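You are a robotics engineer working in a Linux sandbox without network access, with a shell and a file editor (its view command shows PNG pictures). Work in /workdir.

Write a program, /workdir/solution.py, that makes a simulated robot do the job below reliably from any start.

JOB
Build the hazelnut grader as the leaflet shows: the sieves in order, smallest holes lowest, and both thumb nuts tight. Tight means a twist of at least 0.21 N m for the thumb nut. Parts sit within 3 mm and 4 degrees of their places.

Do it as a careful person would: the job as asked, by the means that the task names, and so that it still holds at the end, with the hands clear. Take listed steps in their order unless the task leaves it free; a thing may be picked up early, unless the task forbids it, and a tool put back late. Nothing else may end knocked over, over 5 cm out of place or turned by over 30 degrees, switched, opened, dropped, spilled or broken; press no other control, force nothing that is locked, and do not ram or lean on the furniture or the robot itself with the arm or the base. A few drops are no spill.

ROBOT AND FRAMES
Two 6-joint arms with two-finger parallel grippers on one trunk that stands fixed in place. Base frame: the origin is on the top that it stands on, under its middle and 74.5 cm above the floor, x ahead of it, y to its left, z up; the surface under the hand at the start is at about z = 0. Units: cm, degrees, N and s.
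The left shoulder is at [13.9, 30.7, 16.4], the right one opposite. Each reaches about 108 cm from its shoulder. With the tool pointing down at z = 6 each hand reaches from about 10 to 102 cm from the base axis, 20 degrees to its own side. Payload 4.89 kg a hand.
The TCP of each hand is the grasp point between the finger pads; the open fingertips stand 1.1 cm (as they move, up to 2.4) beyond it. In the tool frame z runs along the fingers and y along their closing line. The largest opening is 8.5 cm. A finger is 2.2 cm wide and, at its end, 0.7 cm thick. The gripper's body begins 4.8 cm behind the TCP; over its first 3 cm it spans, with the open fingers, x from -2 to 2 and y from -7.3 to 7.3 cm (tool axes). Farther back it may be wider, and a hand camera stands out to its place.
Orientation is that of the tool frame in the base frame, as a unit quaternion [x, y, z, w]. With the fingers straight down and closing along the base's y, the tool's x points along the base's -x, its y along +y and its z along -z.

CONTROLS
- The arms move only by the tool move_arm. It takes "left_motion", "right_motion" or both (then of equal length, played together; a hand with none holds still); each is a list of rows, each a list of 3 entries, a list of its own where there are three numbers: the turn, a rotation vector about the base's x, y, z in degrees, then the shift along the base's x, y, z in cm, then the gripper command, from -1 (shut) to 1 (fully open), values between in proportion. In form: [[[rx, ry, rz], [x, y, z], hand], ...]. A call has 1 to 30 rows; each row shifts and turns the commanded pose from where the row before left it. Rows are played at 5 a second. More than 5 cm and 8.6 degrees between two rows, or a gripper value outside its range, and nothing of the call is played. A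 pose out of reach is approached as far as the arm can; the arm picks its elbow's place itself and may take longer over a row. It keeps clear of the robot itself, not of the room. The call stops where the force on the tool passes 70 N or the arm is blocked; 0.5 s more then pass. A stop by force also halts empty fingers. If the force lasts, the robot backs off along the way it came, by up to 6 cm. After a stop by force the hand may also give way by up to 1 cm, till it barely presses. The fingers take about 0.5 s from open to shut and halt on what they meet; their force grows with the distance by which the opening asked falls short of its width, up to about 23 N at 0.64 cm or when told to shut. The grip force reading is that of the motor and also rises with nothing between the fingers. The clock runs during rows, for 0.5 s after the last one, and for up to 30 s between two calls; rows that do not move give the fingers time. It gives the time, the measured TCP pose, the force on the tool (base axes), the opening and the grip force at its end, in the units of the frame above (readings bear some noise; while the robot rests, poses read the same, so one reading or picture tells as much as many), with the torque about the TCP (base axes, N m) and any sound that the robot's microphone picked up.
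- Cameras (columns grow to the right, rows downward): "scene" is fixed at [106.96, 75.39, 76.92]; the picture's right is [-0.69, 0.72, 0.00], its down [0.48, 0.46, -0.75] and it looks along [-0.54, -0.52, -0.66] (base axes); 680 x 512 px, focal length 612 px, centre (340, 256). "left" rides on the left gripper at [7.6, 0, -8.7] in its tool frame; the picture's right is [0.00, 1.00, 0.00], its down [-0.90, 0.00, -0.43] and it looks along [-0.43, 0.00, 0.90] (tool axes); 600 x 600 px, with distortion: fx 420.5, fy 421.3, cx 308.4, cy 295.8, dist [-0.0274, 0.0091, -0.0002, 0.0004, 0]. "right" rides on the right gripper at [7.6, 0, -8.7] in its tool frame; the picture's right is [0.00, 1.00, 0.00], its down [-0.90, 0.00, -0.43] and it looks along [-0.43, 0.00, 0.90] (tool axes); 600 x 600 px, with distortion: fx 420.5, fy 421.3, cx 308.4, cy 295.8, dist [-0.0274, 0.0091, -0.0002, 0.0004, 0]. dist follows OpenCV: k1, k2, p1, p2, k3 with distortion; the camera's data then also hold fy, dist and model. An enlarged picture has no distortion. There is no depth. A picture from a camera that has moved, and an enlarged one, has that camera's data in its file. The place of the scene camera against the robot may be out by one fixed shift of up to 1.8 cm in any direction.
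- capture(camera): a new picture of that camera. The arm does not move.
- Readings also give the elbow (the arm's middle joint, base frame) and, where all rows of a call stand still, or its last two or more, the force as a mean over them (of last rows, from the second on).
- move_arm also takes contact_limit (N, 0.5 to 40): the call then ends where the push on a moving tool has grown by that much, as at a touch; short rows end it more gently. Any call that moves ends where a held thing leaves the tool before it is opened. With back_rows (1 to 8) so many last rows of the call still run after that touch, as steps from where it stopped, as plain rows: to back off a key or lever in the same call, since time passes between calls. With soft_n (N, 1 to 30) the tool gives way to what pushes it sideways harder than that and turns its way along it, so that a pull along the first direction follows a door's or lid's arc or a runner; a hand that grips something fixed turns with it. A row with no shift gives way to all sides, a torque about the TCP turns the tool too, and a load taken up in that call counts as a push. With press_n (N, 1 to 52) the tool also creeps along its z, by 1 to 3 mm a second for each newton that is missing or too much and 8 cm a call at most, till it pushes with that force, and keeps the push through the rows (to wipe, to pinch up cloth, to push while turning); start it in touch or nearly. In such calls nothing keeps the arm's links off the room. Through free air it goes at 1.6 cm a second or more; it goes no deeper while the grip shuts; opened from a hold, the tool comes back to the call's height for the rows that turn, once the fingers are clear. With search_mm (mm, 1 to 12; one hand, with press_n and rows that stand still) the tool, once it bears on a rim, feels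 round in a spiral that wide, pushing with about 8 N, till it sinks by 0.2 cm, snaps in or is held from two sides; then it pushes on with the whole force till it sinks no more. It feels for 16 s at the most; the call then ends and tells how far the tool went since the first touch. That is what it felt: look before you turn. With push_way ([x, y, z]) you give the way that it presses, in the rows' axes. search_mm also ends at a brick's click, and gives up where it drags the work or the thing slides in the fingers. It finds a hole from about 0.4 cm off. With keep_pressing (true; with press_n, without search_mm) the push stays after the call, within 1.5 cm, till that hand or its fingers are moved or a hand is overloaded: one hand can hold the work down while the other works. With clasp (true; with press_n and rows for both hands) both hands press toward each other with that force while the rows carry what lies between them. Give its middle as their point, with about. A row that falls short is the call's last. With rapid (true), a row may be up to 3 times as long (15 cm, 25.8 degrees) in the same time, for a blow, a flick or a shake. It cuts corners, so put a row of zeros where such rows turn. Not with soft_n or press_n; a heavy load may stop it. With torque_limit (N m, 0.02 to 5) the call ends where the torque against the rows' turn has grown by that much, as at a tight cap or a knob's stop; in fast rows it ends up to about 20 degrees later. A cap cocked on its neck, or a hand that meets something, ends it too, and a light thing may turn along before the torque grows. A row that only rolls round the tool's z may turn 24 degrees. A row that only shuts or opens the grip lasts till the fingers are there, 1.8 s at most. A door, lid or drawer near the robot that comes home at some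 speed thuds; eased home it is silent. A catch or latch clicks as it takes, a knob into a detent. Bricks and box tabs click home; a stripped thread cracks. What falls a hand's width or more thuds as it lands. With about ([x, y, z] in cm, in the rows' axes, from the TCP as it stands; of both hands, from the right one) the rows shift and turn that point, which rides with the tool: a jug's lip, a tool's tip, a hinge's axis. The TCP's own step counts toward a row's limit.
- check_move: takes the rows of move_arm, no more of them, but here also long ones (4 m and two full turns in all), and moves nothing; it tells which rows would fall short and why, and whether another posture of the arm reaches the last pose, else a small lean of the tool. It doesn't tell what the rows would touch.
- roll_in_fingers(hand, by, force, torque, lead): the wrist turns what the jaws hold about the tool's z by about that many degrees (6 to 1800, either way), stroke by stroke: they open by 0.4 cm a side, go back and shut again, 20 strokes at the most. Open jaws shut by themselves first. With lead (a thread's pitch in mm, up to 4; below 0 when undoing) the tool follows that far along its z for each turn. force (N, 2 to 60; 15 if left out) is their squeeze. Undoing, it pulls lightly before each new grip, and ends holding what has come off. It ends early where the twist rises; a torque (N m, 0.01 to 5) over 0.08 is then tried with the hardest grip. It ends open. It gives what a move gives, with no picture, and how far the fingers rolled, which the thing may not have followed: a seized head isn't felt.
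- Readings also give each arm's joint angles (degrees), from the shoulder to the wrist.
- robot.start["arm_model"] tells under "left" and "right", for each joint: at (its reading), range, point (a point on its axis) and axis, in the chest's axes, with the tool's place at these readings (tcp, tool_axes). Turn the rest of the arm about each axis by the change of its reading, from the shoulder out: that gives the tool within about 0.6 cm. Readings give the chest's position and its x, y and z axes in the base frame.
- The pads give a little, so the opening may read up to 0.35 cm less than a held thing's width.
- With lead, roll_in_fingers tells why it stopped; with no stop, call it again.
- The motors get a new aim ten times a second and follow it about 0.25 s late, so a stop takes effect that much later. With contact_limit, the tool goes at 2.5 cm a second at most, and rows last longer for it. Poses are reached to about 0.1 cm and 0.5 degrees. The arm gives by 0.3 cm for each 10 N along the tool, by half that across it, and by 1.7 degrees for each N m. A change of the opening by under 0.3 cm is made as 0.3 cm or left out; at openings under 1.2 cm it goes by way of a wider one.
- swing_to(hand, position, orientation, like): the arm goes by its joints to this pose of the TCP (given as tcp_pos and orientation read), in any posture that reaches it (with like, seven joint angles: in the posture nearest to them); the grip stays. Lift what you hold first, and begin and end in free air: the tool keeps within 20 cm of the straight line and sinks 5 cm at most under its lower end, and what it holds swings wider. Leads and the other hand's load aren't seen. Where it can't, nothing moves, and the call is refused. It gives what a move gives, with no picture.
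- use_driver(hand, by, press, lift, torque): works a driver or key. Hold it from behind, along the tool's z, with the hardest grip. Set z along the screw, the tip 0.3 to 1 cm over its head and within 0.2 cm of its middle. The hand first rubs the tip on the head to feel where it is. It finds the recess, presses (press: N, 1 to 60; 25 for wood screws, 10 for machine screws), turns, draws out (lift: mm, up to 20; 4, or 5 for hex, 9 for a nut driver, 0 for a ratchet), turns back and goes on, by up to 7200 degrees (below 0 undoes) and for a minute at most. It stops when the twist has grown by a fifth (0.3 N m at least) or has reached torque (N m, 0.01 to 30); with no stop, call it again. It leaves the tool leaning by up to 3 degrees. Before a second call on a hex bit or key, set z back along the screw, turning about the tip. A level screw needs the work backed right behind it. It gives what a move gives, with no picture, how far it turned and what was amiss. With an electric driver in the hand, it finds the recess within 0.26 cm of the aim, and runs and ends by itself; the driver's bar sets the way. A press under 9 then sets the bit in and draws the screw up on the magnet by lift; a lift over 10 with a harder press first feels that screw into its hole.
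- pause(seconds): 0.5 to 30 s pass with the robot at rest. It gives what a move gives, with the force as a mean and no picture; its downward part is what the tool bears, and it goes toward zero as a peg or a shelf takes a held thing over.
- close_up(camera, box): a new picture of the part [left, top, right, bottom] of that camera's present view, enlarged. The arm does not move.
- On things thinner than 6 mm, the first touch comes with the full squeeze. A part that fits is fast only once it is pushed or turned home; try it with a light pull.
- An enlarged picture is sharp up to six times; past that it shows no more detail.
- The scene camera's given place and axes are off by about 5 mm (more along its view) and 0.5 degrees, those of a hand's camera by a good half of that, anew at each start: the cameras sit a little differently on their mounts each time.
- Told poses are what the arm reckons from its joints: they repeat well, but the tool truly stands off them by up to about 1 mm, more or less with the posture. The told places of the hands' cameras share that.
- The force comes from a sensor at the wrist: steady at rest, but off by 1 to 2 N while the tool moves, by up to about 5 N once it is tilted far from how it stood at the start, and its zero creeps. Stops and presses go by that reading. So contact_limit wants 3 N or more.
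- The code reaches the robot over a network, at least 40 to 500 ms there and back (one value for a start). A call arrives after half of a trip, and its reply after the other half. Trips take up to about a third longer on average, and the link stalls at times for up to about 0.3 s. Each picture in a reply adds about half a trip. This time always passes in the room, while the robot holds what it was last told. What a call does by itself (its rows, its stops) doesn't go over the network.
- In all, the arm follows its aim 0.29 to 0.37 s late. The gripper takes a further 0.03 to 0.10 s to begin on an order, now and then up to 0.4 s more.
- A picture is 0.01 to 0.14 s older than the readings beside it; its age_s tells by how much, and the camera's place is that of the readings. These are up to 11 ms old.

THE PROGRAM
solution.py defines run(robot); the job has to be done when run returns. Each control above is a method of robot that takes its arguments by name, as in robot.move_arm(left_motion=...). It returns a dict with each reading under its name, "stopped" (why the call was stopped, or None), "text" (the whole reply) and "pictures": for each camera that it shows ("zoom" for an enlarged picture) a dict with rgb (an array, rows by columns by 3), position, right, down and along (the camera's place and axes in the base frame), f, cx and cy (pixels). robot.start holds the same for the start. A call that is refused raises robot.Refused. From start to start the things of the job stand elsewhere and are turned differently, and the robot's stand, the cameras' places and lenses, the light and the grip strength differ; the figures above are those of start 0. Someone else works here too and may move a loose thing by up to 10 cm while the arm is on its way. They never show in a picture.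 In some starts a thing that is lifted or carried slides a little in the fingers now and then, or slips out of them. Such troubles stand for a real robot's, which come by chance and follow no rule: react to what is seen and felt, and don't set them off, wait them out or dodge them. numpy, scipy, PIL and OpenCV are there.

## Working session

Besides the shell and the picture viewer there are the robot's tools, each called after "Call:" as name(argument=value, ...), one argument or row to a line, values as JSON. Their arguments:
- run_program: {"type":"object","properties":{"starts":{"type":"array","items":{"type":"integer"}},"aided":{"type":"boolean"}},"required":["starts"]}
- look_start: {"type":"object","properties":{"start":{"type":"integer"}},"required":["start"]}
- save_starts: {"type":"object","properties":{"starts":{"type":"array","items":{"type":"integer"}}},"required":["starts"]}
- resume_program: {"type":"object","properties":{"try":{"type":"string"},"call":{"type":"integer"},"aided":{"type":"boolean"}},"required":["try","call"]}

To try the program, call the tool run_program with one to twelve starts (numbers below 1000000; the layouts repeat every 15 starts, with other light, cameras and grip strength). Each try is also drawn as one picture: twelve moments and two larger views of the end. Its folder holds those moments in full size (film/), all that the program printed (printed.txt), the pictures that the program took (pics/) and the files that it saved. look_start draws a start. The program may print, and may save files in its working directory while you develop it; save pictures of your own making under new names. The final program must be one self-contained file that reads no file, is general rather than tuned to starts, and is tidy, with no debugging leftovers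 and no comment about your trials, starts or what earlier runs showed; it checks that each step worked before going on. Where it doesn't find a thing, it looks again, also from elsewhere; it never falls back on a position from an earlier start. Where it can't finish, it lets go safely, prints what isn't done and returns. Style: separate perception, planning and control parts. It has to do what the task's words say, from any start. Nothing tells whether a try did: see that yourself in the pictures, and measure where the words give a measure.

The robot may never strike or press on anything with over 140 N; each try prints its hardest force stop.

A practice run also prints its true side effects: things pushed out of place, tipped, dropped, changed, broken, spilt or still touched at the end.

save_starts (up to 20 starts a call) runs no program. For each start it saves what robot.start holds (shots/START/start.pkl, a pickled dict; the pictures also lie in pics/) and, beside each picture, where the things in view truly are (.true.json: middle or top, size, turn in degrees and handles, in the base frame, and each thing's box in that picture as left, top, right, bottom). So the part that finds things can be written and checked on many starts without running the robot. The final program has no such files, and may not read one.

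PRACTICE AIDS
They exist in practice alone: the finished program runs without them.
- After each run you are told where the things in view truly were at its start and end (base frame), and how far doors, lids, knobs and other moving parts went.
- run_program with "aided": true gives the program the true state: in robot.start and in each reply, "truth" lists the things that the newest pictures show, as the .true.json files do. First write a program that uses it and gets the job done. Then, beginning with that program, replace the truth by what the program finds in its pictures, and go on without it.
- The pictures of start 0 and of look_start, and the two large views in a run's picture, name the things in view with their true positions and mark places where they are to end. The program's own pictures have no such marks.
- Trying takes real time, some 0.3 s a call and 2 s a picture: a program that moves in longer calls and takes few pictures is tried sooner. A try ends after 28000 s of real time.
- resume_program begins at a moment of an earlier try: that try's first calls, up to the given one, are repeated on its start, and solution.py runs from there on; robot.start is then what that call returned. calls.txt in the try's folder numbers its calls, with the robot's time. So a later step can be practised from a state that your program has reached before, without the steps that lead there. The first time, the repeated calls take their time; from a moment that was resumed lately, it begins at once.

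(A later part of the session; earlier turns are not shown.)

View /workdir/tmp/scenes0.png

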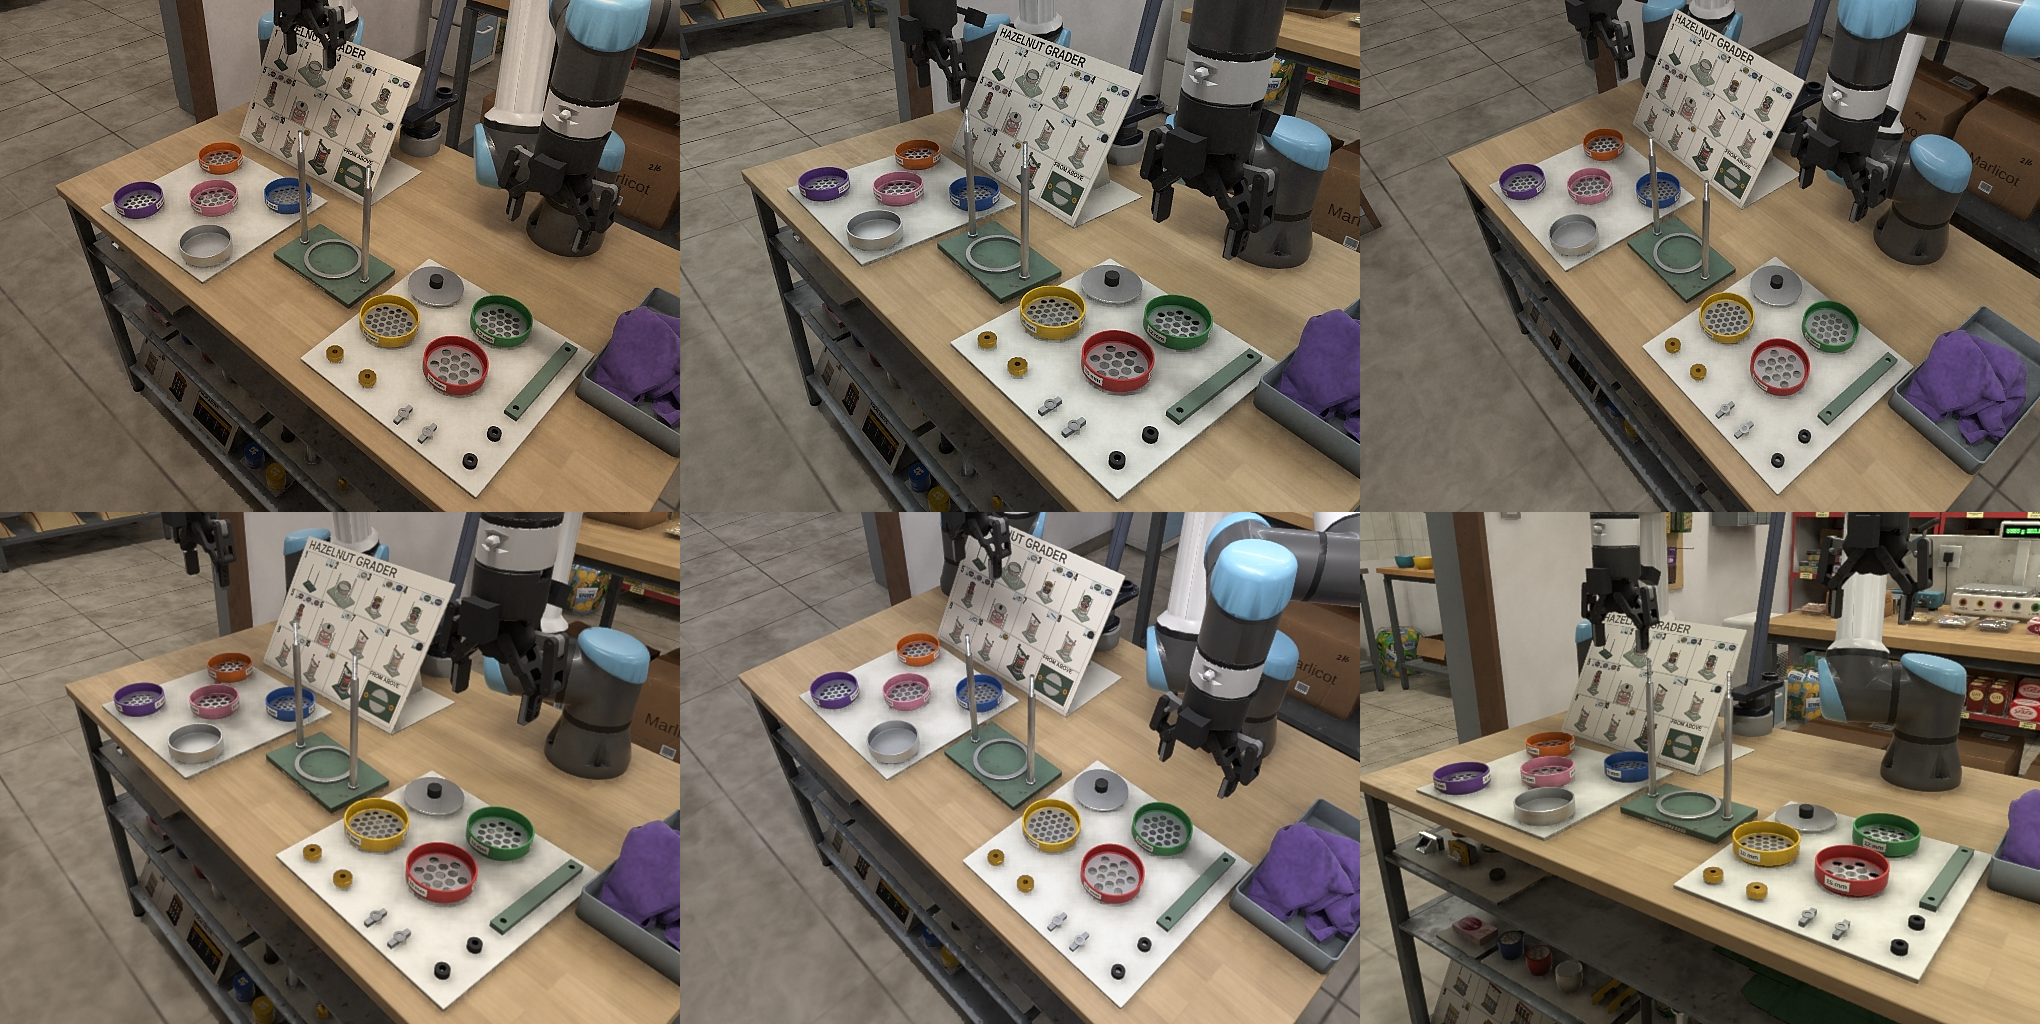

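View /workdir/tmp/scenes1.png

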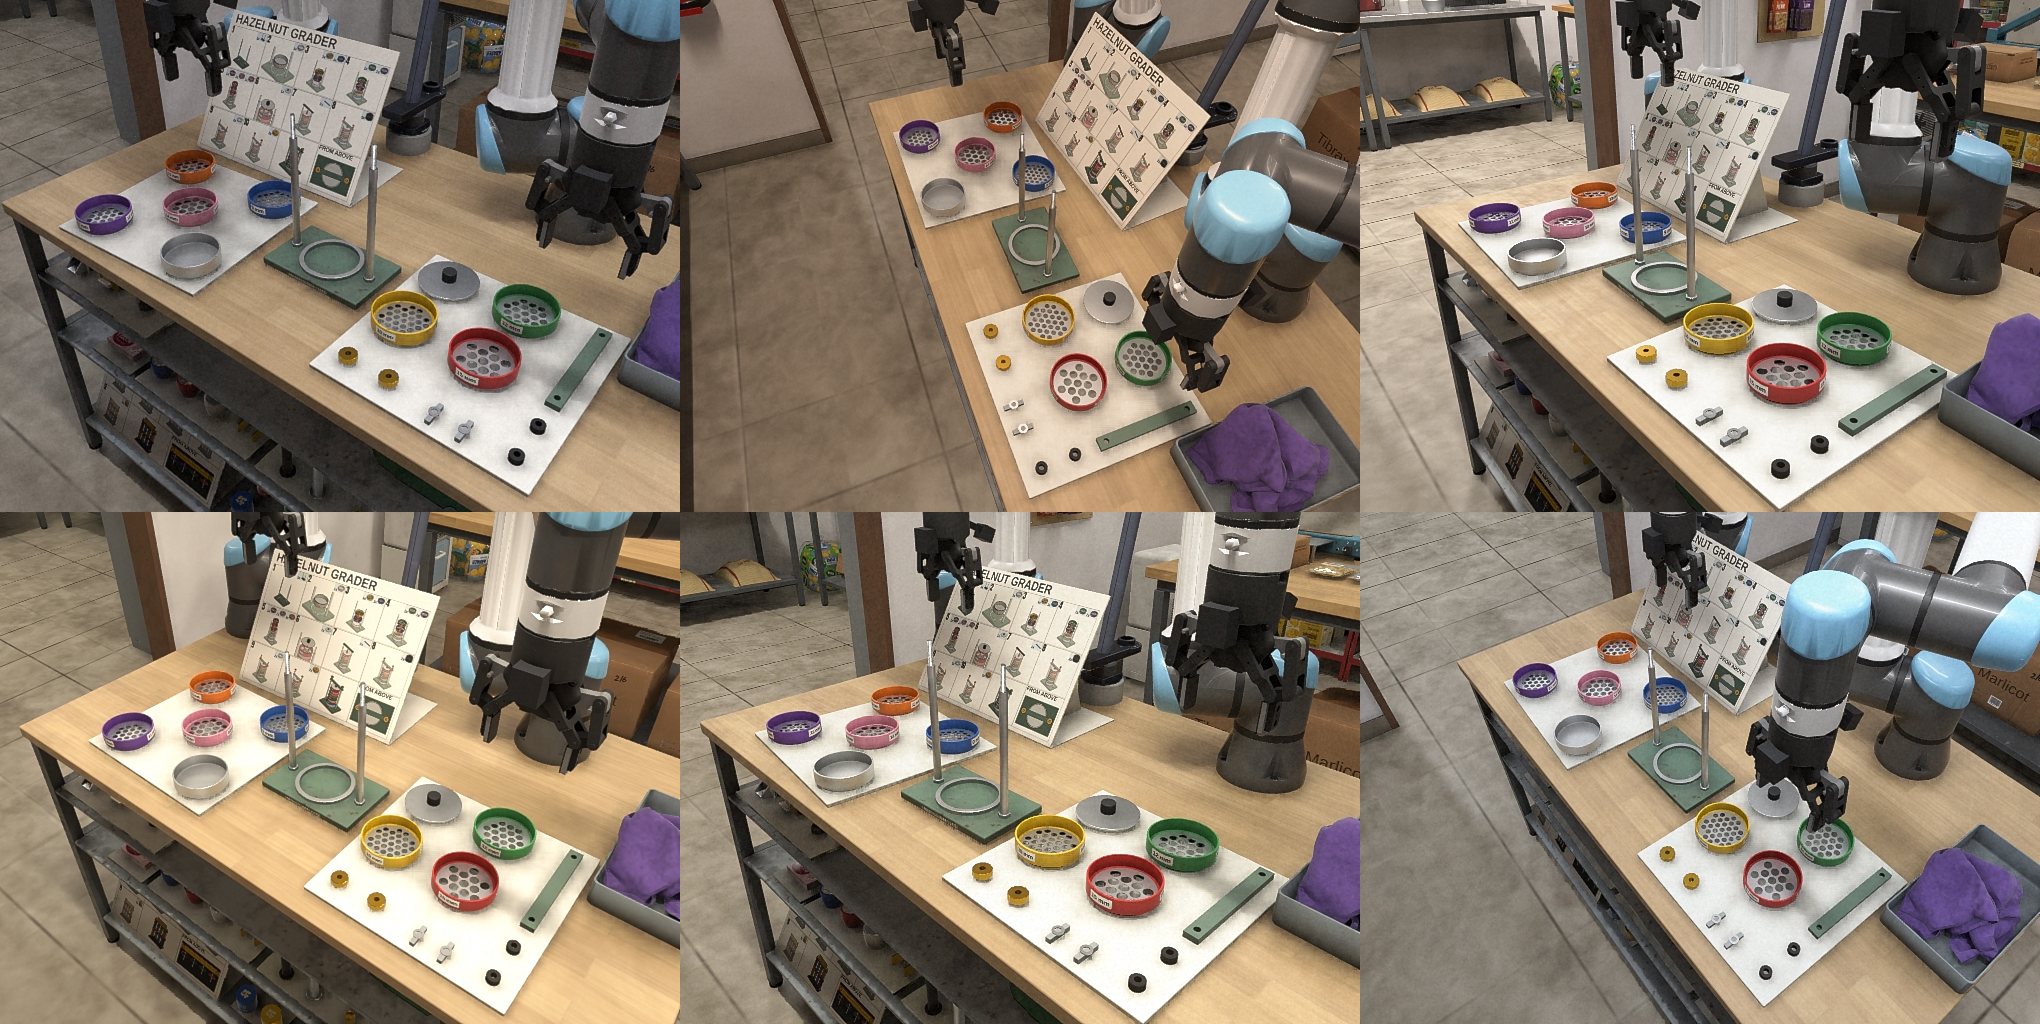

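View /workdir/tmp/scenes2.png

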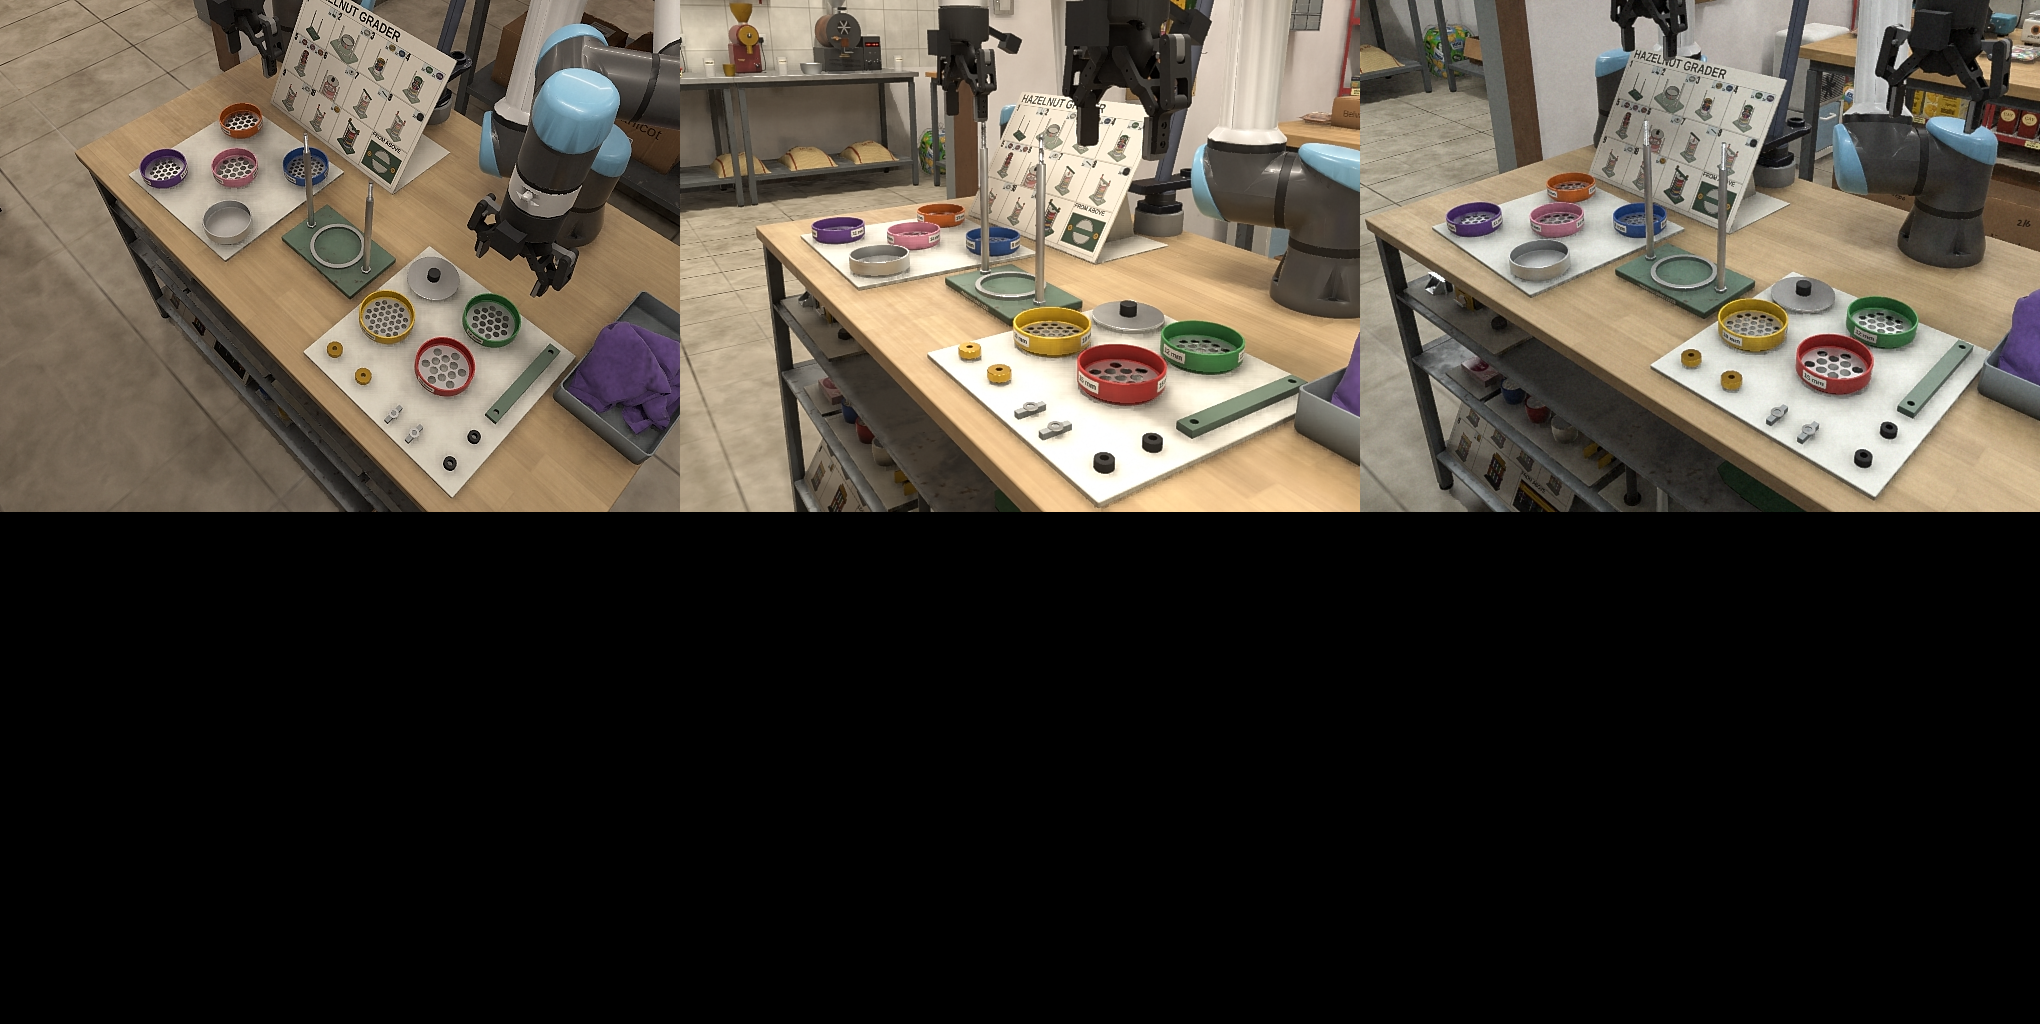

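```bash
cd /workdir; python3 -c "
import json,pickle
for s in range(15):
    d=pickle.load(open(f'shots/{s}/start.pkl','rb'))
    print(s,d['left_tcp_pos'],d['left_orientation'],d['right_tcp_pos'],d['right_orientation'],d['chest position'],d['pictures']['scene']['position'],d['pictures']['left']['f'],d['pictures']['left']['dist'])
    t=json.load(open(f'shots/{s}/pics/000_scene.true.json'))['things']
    print('   ',' '.join(f\"{x['name'][:9]}:{x['centre'][0]},{x['centre'][1]},{x['centre'][2]}/{x['yaw']:.0f}\" for x in t))
"
```

```text
0 [43.54, 52.14, 28.7] [0.001, 1.0, -0.001, -0.002] [38.78, 2.96, 35.63] [0.003, 1.0, -0.001, 0.0] [-0.0, -0.0, 16.44] [106.96  75.39  76.92] 420.5 [-0.0274  0.0091 -0.0002  0.0004  0.    ]
    sieve sta:45.9,15.5,13.0/90 catch pan:60.4,-4.4,2.3/92 sieve:38.4,-5.2,2.3/92 sieve:50.9,33.5,2.3/90 sieve:61.2,-26.4,2.3/92 sieve:37.9,47.0,2.3/90 sieve:39.2,-27.2,2.3/92 sieve:49.8,-15.8,2.3/92 sieve:50.9,47.0,2.3/90 sieve lid:37.9,33.5,2.2/90 clamp bar:42.9,58.0,1.3/-180 rubber bu:56.4,58.0,1.4/90 washer:62.9,46.5,1.7/90 rubber bu:62.4,58.0,1.4/90 washer:62.9,51.0,1.7/90 thumb nut:61.9,31.5,1.5/90
1 [51.9, 56.01, 29.24] [0.001, 1.0, 0.0, 0.0] [47.48, 0.16, 27.45] [0.0, 1.0, 0.0, 0.0] [0.01, -0.01, 16.38] [102.18  88.19  65.19] 420.5 [-0.0274  0.0091 -0.0002  0.0004  0.    ]
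    sieve sta:47.5,15.4,13.0/87 catch pan:60.5,-4.2,2.3/89 sieve:38.5,-3.7,2.3/89 sieve:50.9,33.5,2.3/90 sieve:59.9,-26.2,2.3/89 sieve:37.9,47.0,2.3/90 sieve:37.9,-25.7,2.3/89 sieve:49.2,-15.0,2.3/89 sieve:50.9,47.0,2.3/90 sieve lid:37.9,33.5,2.2/90 clamp bar:42.9,58.0,1.3/-180 rubber bu:56.4,58.0,1.4/90 washer:62.9,46.5,1.7/90 rubber bu:62.4,58.0,1.4/90 washer:62.9,51.0,1.7/90 thumb nut:61.9,31.5,1.5/90
2 [41.67, 43.31, 33.34] [0.0, 1.0, 0.0, 0.0] [47.3, -4.07, 35.68] [0.0, 1.0, 0.0, 0.0] [0.02, -0.01, 16.42] [94.43 75.73 84.25] 420.5 [-0.0274  0.0091 -0.0002  0.0004  0.    ]
    sieve sta:47.1,15.2,13.0/89 catch pan:61.0,-2.7,2.3/90 sieve:39.0,-2.6,2.3/90 sieve:50.9,33.5,2.3/90 sieve:61.0,-24.7,2.3/90 sieve:37.9,47.0,2.3/90 sieve:39.0,-24.6,2.3/90 sieve:50.0,-13.6,2.3/90 sieve:50.9,47.0,2.3/90 sieve lid:37.9,33.5,2.2/90 clamp bar:42.9,58.0,1.3/-180 rubber bu:56.4,58.0,1.4/90 washer:62.9,46.5,1.7/90 rubber bu:62.4,58.0,1.4/90 washer:62.9,51.0,1.7/90 thumb nut:61.9,31.5,1.5/90
3 [51.02, 51.08, 32.4] [0.0, 1.0, 0.0, 0.0] [56.12, -1.6, 33.56] [0.0, 1.0, 0.0, 0.0] [0.02, 0.0, 16.38] [102.37  87.91  65.54] 420.5 [-0.0274  0.0091 -0.0002  0.0004  0.    ]
    sieve sta:46.4,15.3,13.0/88 catch pan:60.8,-4.8,2.3/92 sieve:38.9,-5.4,2.3/92 sieve:50.9,33.5,2.3/90 sieve:61.5,-26.8,2.3/92 sieve:37.9,47.0,2.3/90 sieve:39.5,-27.4,2.3/92 sieve:50.2,-16.1,2.3/92 sieve:50.9,47.0,2.3/90 sieve lid:37.9,33.5,2.2/90 clamp bar:42.9,58.0,1.3/-180 rubber bu:56.4,58.0,1.4/90 washer:62.9,46.5,1.7/90 rubber bu:62.4,58.0,1.4/90 washer:62.9,51.0,1.7/90 thumb nut:61.9,31.5,1.5/90
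4 [44.51, 52.55, 25.68] [0.0, 1.0, 0.0, 0.0] [38.75, 2.64, 34.46] [0.0, 1.0, 0.0, 0.0] [-0.03, 0.0, 16.4] [99.12 75.68 81.38] 420.5 [-0.0274  0.0091 -0.0002  0.0004  0.    ]
    sieve sta:45.9,15.5,13.0/90 catch pan:58.2,-2.5,2.3/89 sieve:36.2,-2.2,2.3/89 sieve:50.9,33.5,2.3/90 sieve:58.0,-24.5,2.3/89 sieve:37.9,47.0,2.3/90 sieve:36.0,-24.2,2.3/89 sieve:47.1,-13.3,2.3/89 sieve:50.9,47.0,2.3/90 sieve lid:37.9,33.5,2.2/90 clamp bar:42.9,58.0,1.3/-180 rubber bu:56.4,58.0,1.4/90 washer:62.9,46.5,1.7/90 rubber bu:62.4,58.0,1.4/90 washer:62.9,51.0,1.7/90 thumb nut:61.9,31.5,1.5/90
5 [43.13, 43.22, 35.96] [0.0, 1.0, 0.0, -0.001] [47.42, 3.0, 28.44] [0.0, 1.0, 0.0, 0.001] [-0.0, -0.0, 16.4] [128.09  75.69  47.87] 420.5 [-0.0274  0.0091 -0.0002  0.0004  0.    ]
    sieve sta:45.9,15.5,13.0/90 catch pan:60.8,-3.5,2.3/91 sieve:38.8,-3.8,2.3/91 sieve:50.9,33.5,2.3/90 sieve:61.0,-25.5,2.3/91 sieve:37.9,47.0,2.3/90 sieve:39.1,-25.8,2.3/91 sieve:49.9,-14.7,2.3/91 sieve:50.9,47.0,2.3/90 sieve lid:37.9,33.5,2.2/90 clamp bar:42.9,58.0,1.3/-180 rubber bu:56.4,58.0,1.4/90 washer:62.9,46.5,1.7/90 rubber bu:62.4,58.0,1.4/90 washer:62.9,51.0,1.7/90 thumb nut:61.9,31.5,1.5/90
6 [51.82, 56.78, 25.79] [0.0, 1.0, 0.0, 0.0] [56.11, -2.42, 32.03] [0.0, 1.0, 0.001, 0.001] [-0.01, 0.03, 16.41] [116.8   74.22  69.6 ] 420.5 [-0.0274  0.0091 -0.0002  0.0004  0.    ]
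    sieve sta:45.9,15.5,13.0/90 catch pan:60.3,-3.2,2.3/94 sieve:38.4,-4.7,2.3/94 sieve:50.9,33.5,2.3/90 sieve:61.8,-25.2,2.3/94 sieve:37.9,47.0,2.3/90 sieve:39.9,-26.7,2.3/94 sieve:50.1,-15.0,2.3/94 sieve:50.9,47.0,2.3/90 sieve lid:37.9,33.5,2.2/90 clamp bar:42.9,58.0,1.3/-180 rubber bu:56.4,58.0,1.4/90 washer:62.9,46.5,1.7/90 rubber bu:62.4,58.0,1.4/90 washer:62.9,51.0,1.7/90 thumb nut:61.9,31.5,1.5/90
7 [44.22, 56.48, 27.33] [0.0, 1.0, 0.0, 0.0] [55.88, -4.71, 34.86] [0.001, 1.0, 0.0, -0.001] [0.01, 0.0, 16.38] [75.1  79.17 88.95] 420.5 [-0.0274  0.0091 -0.0002  0.0004  0.    ]
    sieve sta:46.5,15.3,13.0/89 catch pan:60.8,-4.5,2.3/89 sieve:38.8,-4.3,2.3/89 sieve:50.9,33.5,2.3/90 sieve:60.5,-26.5,2.3/89 sieve:37.9,47.0,2.3/90 sieve:38.5,-26.3,2.3/89 sieve:49.7,-15.4,2.3/89 sieve:50.9,47.0,2.3/90 sieve lid:37.9,33.5,2.2/90 clamp bar:42.9,58.0,1.3/-180 rubber bu:56.4,58.0,1.4/90 washer:62.9,46.5,1.7/90 rubber bu:62.4,58.0,1.4/90 washer:62.9,51.0,1.7/90 thumb nut:61.9,31.5,1.5/90
8 [47.98, 57.35, 34.42] [-0.001, 1.0, 0.0, 0.0] [38.82, 0.64, 31.59] [0.0, 1.0, 0.0, 0.0] [-0.0, 0.02, 16.4] [101.54  94.69  51.21] 420.5 [-0.0274  0.0091 -0.0002  0.0004  0.    ]
    sieve sta:47.6,15.3,13.0/88 catch pan:60.7,-4.8,2.3/87 sieve:38.7,-3.7,2.3/87 sieve:50.9,33.5,2.3/90 sieve:59.6,-26.8,2.3/87 sieve:37.9,47.0,2.3/90 sieve:37.6,-25.6,2.3/87 sieve:49.2,-15.2,2.3/87 sieve:50.9,47.0,2.3/90 sieve lid:37.9,33.5,2.2/90 clamp bar:42.9,58.0,1.3/-180 rubber bu:56.4,58.0,1.4/90 washer:62.9,46.5,1.7/90 rubber bu:62.4,58.0,1.4/90 washer:62.9,51.0,1.7/90 thumb nut:61.9,31.5,1.5/90
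9 [55.22, 53.0, 33.3] [0.0, 1.0, 0.0, 0.0] [38.69, -1.75, 36.37] [0.0, 1.0, -0.001, -0.001] [-0.0, 0.01, 16.4] [113.3   71.12  74.78] 420.5 [-0.0274  0.0091 -0.0002  0.0004  0.    ]
    sieve sta:45.9,15.5,13.0/90 catch pan:58.9,-3.1,2.3/89 sieve:36.9,-2.6,2.3/89 sieve:50.9,33.5,2.3/90 sieve:58.4,-25.1,2.3/89 sieve:37.9,47.0,2.3/90 sieve:36.4,-24.6,2.3/89 sieve:47.7,-13.9,2.3/89 sieve:50.9,47.0,2.3/90 sieve lid:37.9,33.5,2.2/90 clamp bar:42.9,58.0,1.3/-180 rubber bu:56.4,58.0,1.4/90 washer:62.9,46.5,1.7/90 rubber bu:62.4,58.0,1.4/90 washer:62.9,51.0,1.7/90 thumb nut:61.9,31.5,1.5/90
10 [47.53, 55.21, 28.6] [0.0, 1.0, 0.0, 0.001] [38.77, -2.79, 28.08] [0.001, 1.0, 0.0, 0.0] [0.01, -0.02, 16.41] [108.3   88.02  55.85] 420.5 [-0.0274  0.0091 -0.0002  0.0004  0.    ]
    sieve sta:50.6,15.4,13.0/93 catch pan:61.3,-5.1,2.3/84 sieve:39.4,-3.0,2.3/84 sieve:50.9,33.5,2.3/90 sieve:59.1,-27.0,2.3/84 sieve:37.9,47.0,2.3/90 sieve:37.2,-24.9,2.3/84 sieve:49.2,-15.0,2.3/84 sieve:50.9,47.0,2.3/90 sieve lid:37.9,33.5,2.2/90 clamp bar:42.9,58.0,1.3/-180 rubber bu:56.4,58.0,1.4/90 washer:62.9,46.5,1.7/90 rubber bu:62.4,58.0,1.4/90 washer:62.9,51.0,1.7/90 thumb nut:61.9,31.5,1.5/90
11 [54.65, 49.98, 30.07] [0.0, 1.0, -0.001, 0.0] [38.66, 4.08, 32.62] [0.0, 1.0, 0.0, 0.0] [-0.0, 0.0, 16.41] [90.48 77.59 85.34] 420.5 [-0.0274  0.0091 -0.0002  0.0004  0.    ]
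    sieve sta:47.2,15.6,13.0/91 catch pan:59.6,-4.0,2.3/87 sieve:37.6,-3.0,2.3/87 sieve:50.9,33.5,2.3/90 sieve:58.6,-26.0,2.3/87 sieve:37.9,47.0,2.3/90 sieve:36.6,-25.0,2.3/87 sieve:48.1,-14.5,2.3/87 sieve:50.9,47.0,2.3/90 sieve lid:37.9,33.5,2.2/90 clamp bar:42.9,58.0,1.3/-180 rubber bu:56.4,58.0,1.4/90 washer:62.9,46.5,1.7/90 rubber bu:62.4,58.0,1.4/90 washer:62.9,51.0,1.7/90 thumb nut:61.9,31.5,1.5/90
12 [44.96, 49.02, 27.69] [0.0, 1.0, 0.0, 0.0] [47.41, -2.95, 36.45] [0.0, 1.0, 0.0, 0.0] [-0.02, 0.0, 16.41] [93.64 66.94 92.03] 420.5 [-0.0274  0.0091 -0.0002  0.0004  0.    ]
    sieve sta:45.9,15.5,13.0/90 catch pan:58.0,-4.2,2.3/92 sieve:36.0,-5.0,2.3/92 sieve:50.9,33.5,2.3/90 sieve:58.8,-26.2,2.3/92 sieve:37.9,47.0,2.3/90 sieve:36.8,-27.0,2.3/92 sieve:47.4,-15.6,2.3/92 sieve:50.9,47.0,2.3/90 sieve lid:37.9,33.5,2.2/90 clamp bar:42.9,58.0,1.3/-180 rubber bu:56.4,58.0,1.4/90 washer:62.9,46.5,1.7/90 rubber bu:62.4,58.0,1.4/90 washer:62.9,51.0,1.7/90 thumb nut:61.9,31.5,1.5/90
13 [56.27, 50.93, 29.55] [0.0, 1.0, 0.0, -0.001] [47.23, 4.53, 27.48] [0.0, 1.0, -0.002, -0.002] [-0.0, 0.01, 16.39] [98.96 98.78 38.73] 420.5 [-0.0274  0.0091 -0.0002  0.0004  0.    ]
    sieve sta:45.9,15.5,13.0/90 catch pan:58.9,-5.4,2.3/89 sieve:36.9,-5.1,2.3/89 sieve:50.9,33.5,2.3/90 sieve:58.5,-27.4,2.3/89 sieve:37.9,47.0,2.3/90 sieve:36.5,-27.1,2.3/89 sieve:47.7,-16.3,2.3/89 sieve:50.9,47.0,2.3/90 sieve lid:37.9,33.5,2.2/90 clamp bar:42.9,58.0,1.3/-180 rubber bu:56.4,58.0,1.4/90 washer:62.9,46.5,1.7/90 rubber bu:62.4,58.0,1.4/90 washer:62.9,51.0,1.7/90 thumb nut:61.9,31.5,1.5/90
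14 [40.72, 50.28, 34.51] [0.0, 1.0, 0.001, 0.001] [38.85, 1.54, 34.88] [0.001, 1.0, 0.0, 0.0] [-0.01, 0.01, 16.4] [115.75  81.21  57.55] 420.5 [-0.0274  0.0091 -0.0002  0.0004  0.    ]
    sieve sta:45.9,15.5,13.0/90 catch pan:59.5,-4.9,2.3/86 sieve:37.6,-3.4,2.3/86 sieve:50.9,33.5,2.3/90 sieve:58.1,-26.8,2.3/86 sieve:37.9,47.0,2.3/90 sieve:36.2,-25.4,2.3/86 sieve:47.8,-15.1,2.3/86 sieve:50.9,47.0,2.3/90 sieve lid:37.9,33.5,2.2/90 clamp bar:42.9,58.0,1.3/-180 rubber bu:56.4,58.0,1.4/90 washer:62.9,46.5,1.7/90 rubber bu:62.4,58.0,1.4/90 washer:62.9,51.0,1.7/90 thumb nut:61.9,31.5,1.5/90
```

```bash
cd /workdir; cat > solution.py <<'EOF'
import numpy as np
from PIL import Image
def run(robot):
    def cu(cam, box, name):
        r = robot.close_up(camera=cam, box=box)
        p = r['pictures']['zoom']
        print(name, {k:v for k,v in p.items() if k!='rgb'}, p['rgb'].shape, r['text'])
        Image.fromarray(p['rgb']).save(f'x_{name}.png')
    cu('scene',[265,20,475,230],'leaf')
    cu('scene',[290,20,390,120],'leaf_a')
    cu('scene',[370,50,470,150],'leaf_b')
    cu('scene',[270,90,370,190],'leaf_c')
    cu('scene',[340,120,440,220],'leaf_d')
    cu('scene',[250,100,400,310],'stand')
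    cu('scene',[290,320,420,450],'small')
    cu('scene',[330,260,530,400],'sieves')
    cu('left',[200,200,400,400],'lz')
EOF
```

```text
(no output)
```

Call:
run_program(
  starts=[1],
  aided=true,
)

```text
start 1: the program ran to its end; ended at 4 s after 9 calls; force stops 0; side effects: none; picture: runs/002_start1/film.png
truly, at the start (base frame, cm): sieve stand middle [47.5, 15.4, 13.0], turned 87.0 degrees; catch pan middle [60.5, -4.2, 2.3], turned 89.0 degrees; sieve middle [38.5, -3.7, 2.3], turned 89.0 degrees; sieve middle [50.9, 33.5, 2.3], turned 90.0 degrees; sieve middle [59.9, -26.2, 2.3], turned 89.0 degrees; sieve middle [37.9, 47.0, 2.3], turned 90.0 degrees; sieve middle [37.9, -25.7, 2.3], turned 89.0 degrees; sieve middle [49.2, -15.0, 2.3], turned 89.0 degrees; sieve middle [50.9, 47.0, 2.3], turned 90.0 degrees; sieve lid middle [37.9, 33.5, 2.2], turned 90.0 degrees; clamp bar middle [42.9, 58.0, 1.3], turned -180.0 degrees; rubber buffer middle [56.4, 58.0, 1.4], turned 90.0 degrees; washer middle [62.9, 46.5, 1.7], turned 90.0 degrees; rubber buffer middle [62.4, 58.0, 1.4], turned 90.0 degrees; washer middle [62.9, 51.0, 1.7], turned 90.0 degrees; thumb nut middle [61.9, 31.5, 1.5], turned 90.0 degrees
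truly, at the end (base frame, cm): sieve stand middle [47.5, 15.4, 13.0], turned 87.0 degrees; catch pan middle [60.5, -4.2, 2.3], turned 89.0 degrees; sieve middle [38.5, -3.7, 2.3], turned 89.0 degrees; sieve middle [50.9, 33.5, 2.3], turned 90.0 degrees; sieve middle [59.9, -26.2, 2.3], turned 89.0 degrees; sieve middle [37.9, 47.0, 2.3], turned 90.0 degrees; sieve middle [37.9, -25.7, 2.3], turned 89.0 degrees; sieve middle [49.2, -15.0, 2.3], turned 89.0 degrees; sieve middle [50.9, 47.0, 2.3], turned 90.0 degrees; sieve lid middle [37.9, 33.5, 2.2], turned 90.0 degrees; clamp bar middle [42.9, 58.0, 1.3], turned -180.0 degrees; rubber buffer middle [56.4, 58.0, 1.4], turned 90.0 degrees; washer middle [62.9, 46.5, 1.7], turned 90.0 degrees; rubber buffer middle [62.4, 58.0, 1.4], turned 90.0 degrees; washer middle [62.9, 51.0, 1.7], turned 90.0 degrees; thumb nut middle [61.9, 31.5, 1.5], turned 90.0 degrees
 266.9, 'cy': 575.4, 'age_s': 0.034} (512, 680, 3) 2.44 times; it has an f, cx and cy of its own
leaf_a {'position': array([102.18,  88.19,  65.19]), 'right': array([-0.7667,  0.642 ,  0.    ]), 'down': array([ 0.3687,  0.4403, -0.8186]), 'along': array([-0.5256, -0.6276, -0.5743]), 'f': 3275.0, 'cx': 340.0, 'cy': 1208.3, 'age_s': 0.021} (512, 680, 3) 5.12 times; it has an f, cx and cy of its own
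leaf_b {'position': array([102.18,  88.19,  65.19]), 'right': array([-0.7667,  0.642 ,  0.    ]), 'down': array([ 0.3687,  0.4403, -0.8186]), 'along': array([-0.5256, -0.6276, -0.5743]), 'f': 3275.0, 'cx': -69.6, 'cy': 1054.7, 'age_s': 0.028} (512, 680, 3) 5.12 times; it has an f, cx and cy of its own
leaf_c {'position': array([102.18,  88.19,  65.19]), 'right': array([-0.7667,  0.642 ,  0.    ]), 'down': array([ 0.3687,  0.4403, -0.8186]), 'along': array([-0.5256, -0.6276, -0.5743]), 'f': 3275.0, 'cx': 442.4, 'cy': 849.9, 'age_s': 0.025} (512, 680, 3) 5.12 times; it has an f, cx and cy of its own
leaf_d {'position': array([102.18,  88.19,  65.19]), 'right': array([-0.7667,  0.642 ,  0.    ]), 'down': array([ 0.3687,  0.4403, -0.8186]), 'along': array([-0.5256, -0.6276, -0.5743]), 'f': 3275.0, 'cx': 84.0, 'cy': 696.3, 'age_s': 0.025} (512, 680, 3) 5.12 times; it has an f, cx and cy of its own
stand {'position': array([102.18,  88.19,  65.19]), 'right': array([-0.7667,  0.642 ,  0.    ]), 'down': array([ 0.3687,  0.4403, -0.8186]), 'along': array([-0.5256, -0.6276, -0.5743]), 'f': 1559.5, 'cx': 376.6, 'cy': 380.3, 'age_s': 0.025} (512, 680, 3) 2.44 times; it has an f, cx and cy of its own
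small {'position': array([102.18,  88.19,  65.19]), 'right': array([-0.7667,  0.642 ,  0.    ]), 'down': array([ 0.3687,  0.4403, -0.8186]), 'along': array([-0.5256, -0.6276, -0.5743]), 'f': 2519.2, 'cx': 280.9, 'cy': -252.1, 'age_s': 0.025} (512, 680, 3) 3.94 times; it has an f, cx and cy of its own
sieves {'position': array([102.18,  88.19,  65.19]), 'right': array([-0.7667,  0.642 ,  0.    ]), 'down': array([ 0.3687,  0.4403, -0.8186]), 'along': array([-0.5256, -0.6276, -0.5743]), 'f': 2174.8, 'cx': 34.0, 'cy': 4.4, 'age_s': 0.022} (512, 680, 3) 3.40 times; it has an f, cx and cy of its own
lz {'position': array([44.25, 55.96, 37.91]), 'right': array([0.0011, 1.    , 0.0016]), 'down': array([ 0.9024, -0.0017,  0.4308]), 'along': array([ 0.4308,  0.001 , -0.9024]), 'f': 1257.0, 'cx': 325.3, 'cy': 287.2, 'age_s': 0.027} (600, 600, 3) 2.99 times; it has an f, cx and cy of its own
```

```bash
cd /workdir; ls -R runs/002_start1 | head -50; cat runs/002_start1/calls.txt; python3 -c "
from PIL import Image
import glob
d='runs/002_start1/'
im=Image.new('RGB',(680*2,512*2))
for i,n in enumerate('abcd'):
    f=glob.glob(d+'**/x_leaf_%s.png'%n,recursive=True)[0]
    im.paste(Image.open(f),(680*(i%2),512*(i//2)))
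im.save('tmp/leaf.png')
im=Image.new('RGB',(680*2,512*2))
for i,n in enumerate(['leaf','stand','small','sieves']):
    f=glob.glob(d+'**/x_%s.png'%n,recursive=True)[0]
    im.paste(Image.open(f),(680*(i%2),512*(i//2)))
im.save('tmp/parts.png')
"
```

```text
runs/002_start1:
calls.txt
film
film.png
pics
printed.txt
solution.py
x_leaf.png
x_leaf_a.png
x_leaf_b.png
x_leaf_c.png
x_leaf_d.png
x_lz.png
x_sieves.png
x_small.png
x_stand.png

runs/002_start1/film:
00_0s.png
01_0s.png
02_0s.png
03_0s.png
04_0s.png
05_0s.png
06_4s.png
07_4s.png
08_4s.png
09_4s.png
10_4s.png
11_4s.png

runs/002_start1/pics:
000_left.json
000_left.png
000_right.json
000_right.png
000_scene.json
000_scene.png
001_zoom.json
001_zoom.png
002_zoom.json
002_zoom.png
003_zoom.json
003_zoom.png
004_zoom.json
004_zoom.png
005_zoom.json
005_zoom.png
006_zoom.json
006_zoom.png
1 0.1 s close_up
2 0.5 s close_up
3 1.0 s close_up
4 1.4 s close_up
5 1.8 s close_up
6 2.2 s close_up
7 2.6 s close_up
8 3.0 s close_up
9 3.5 s close_up
```

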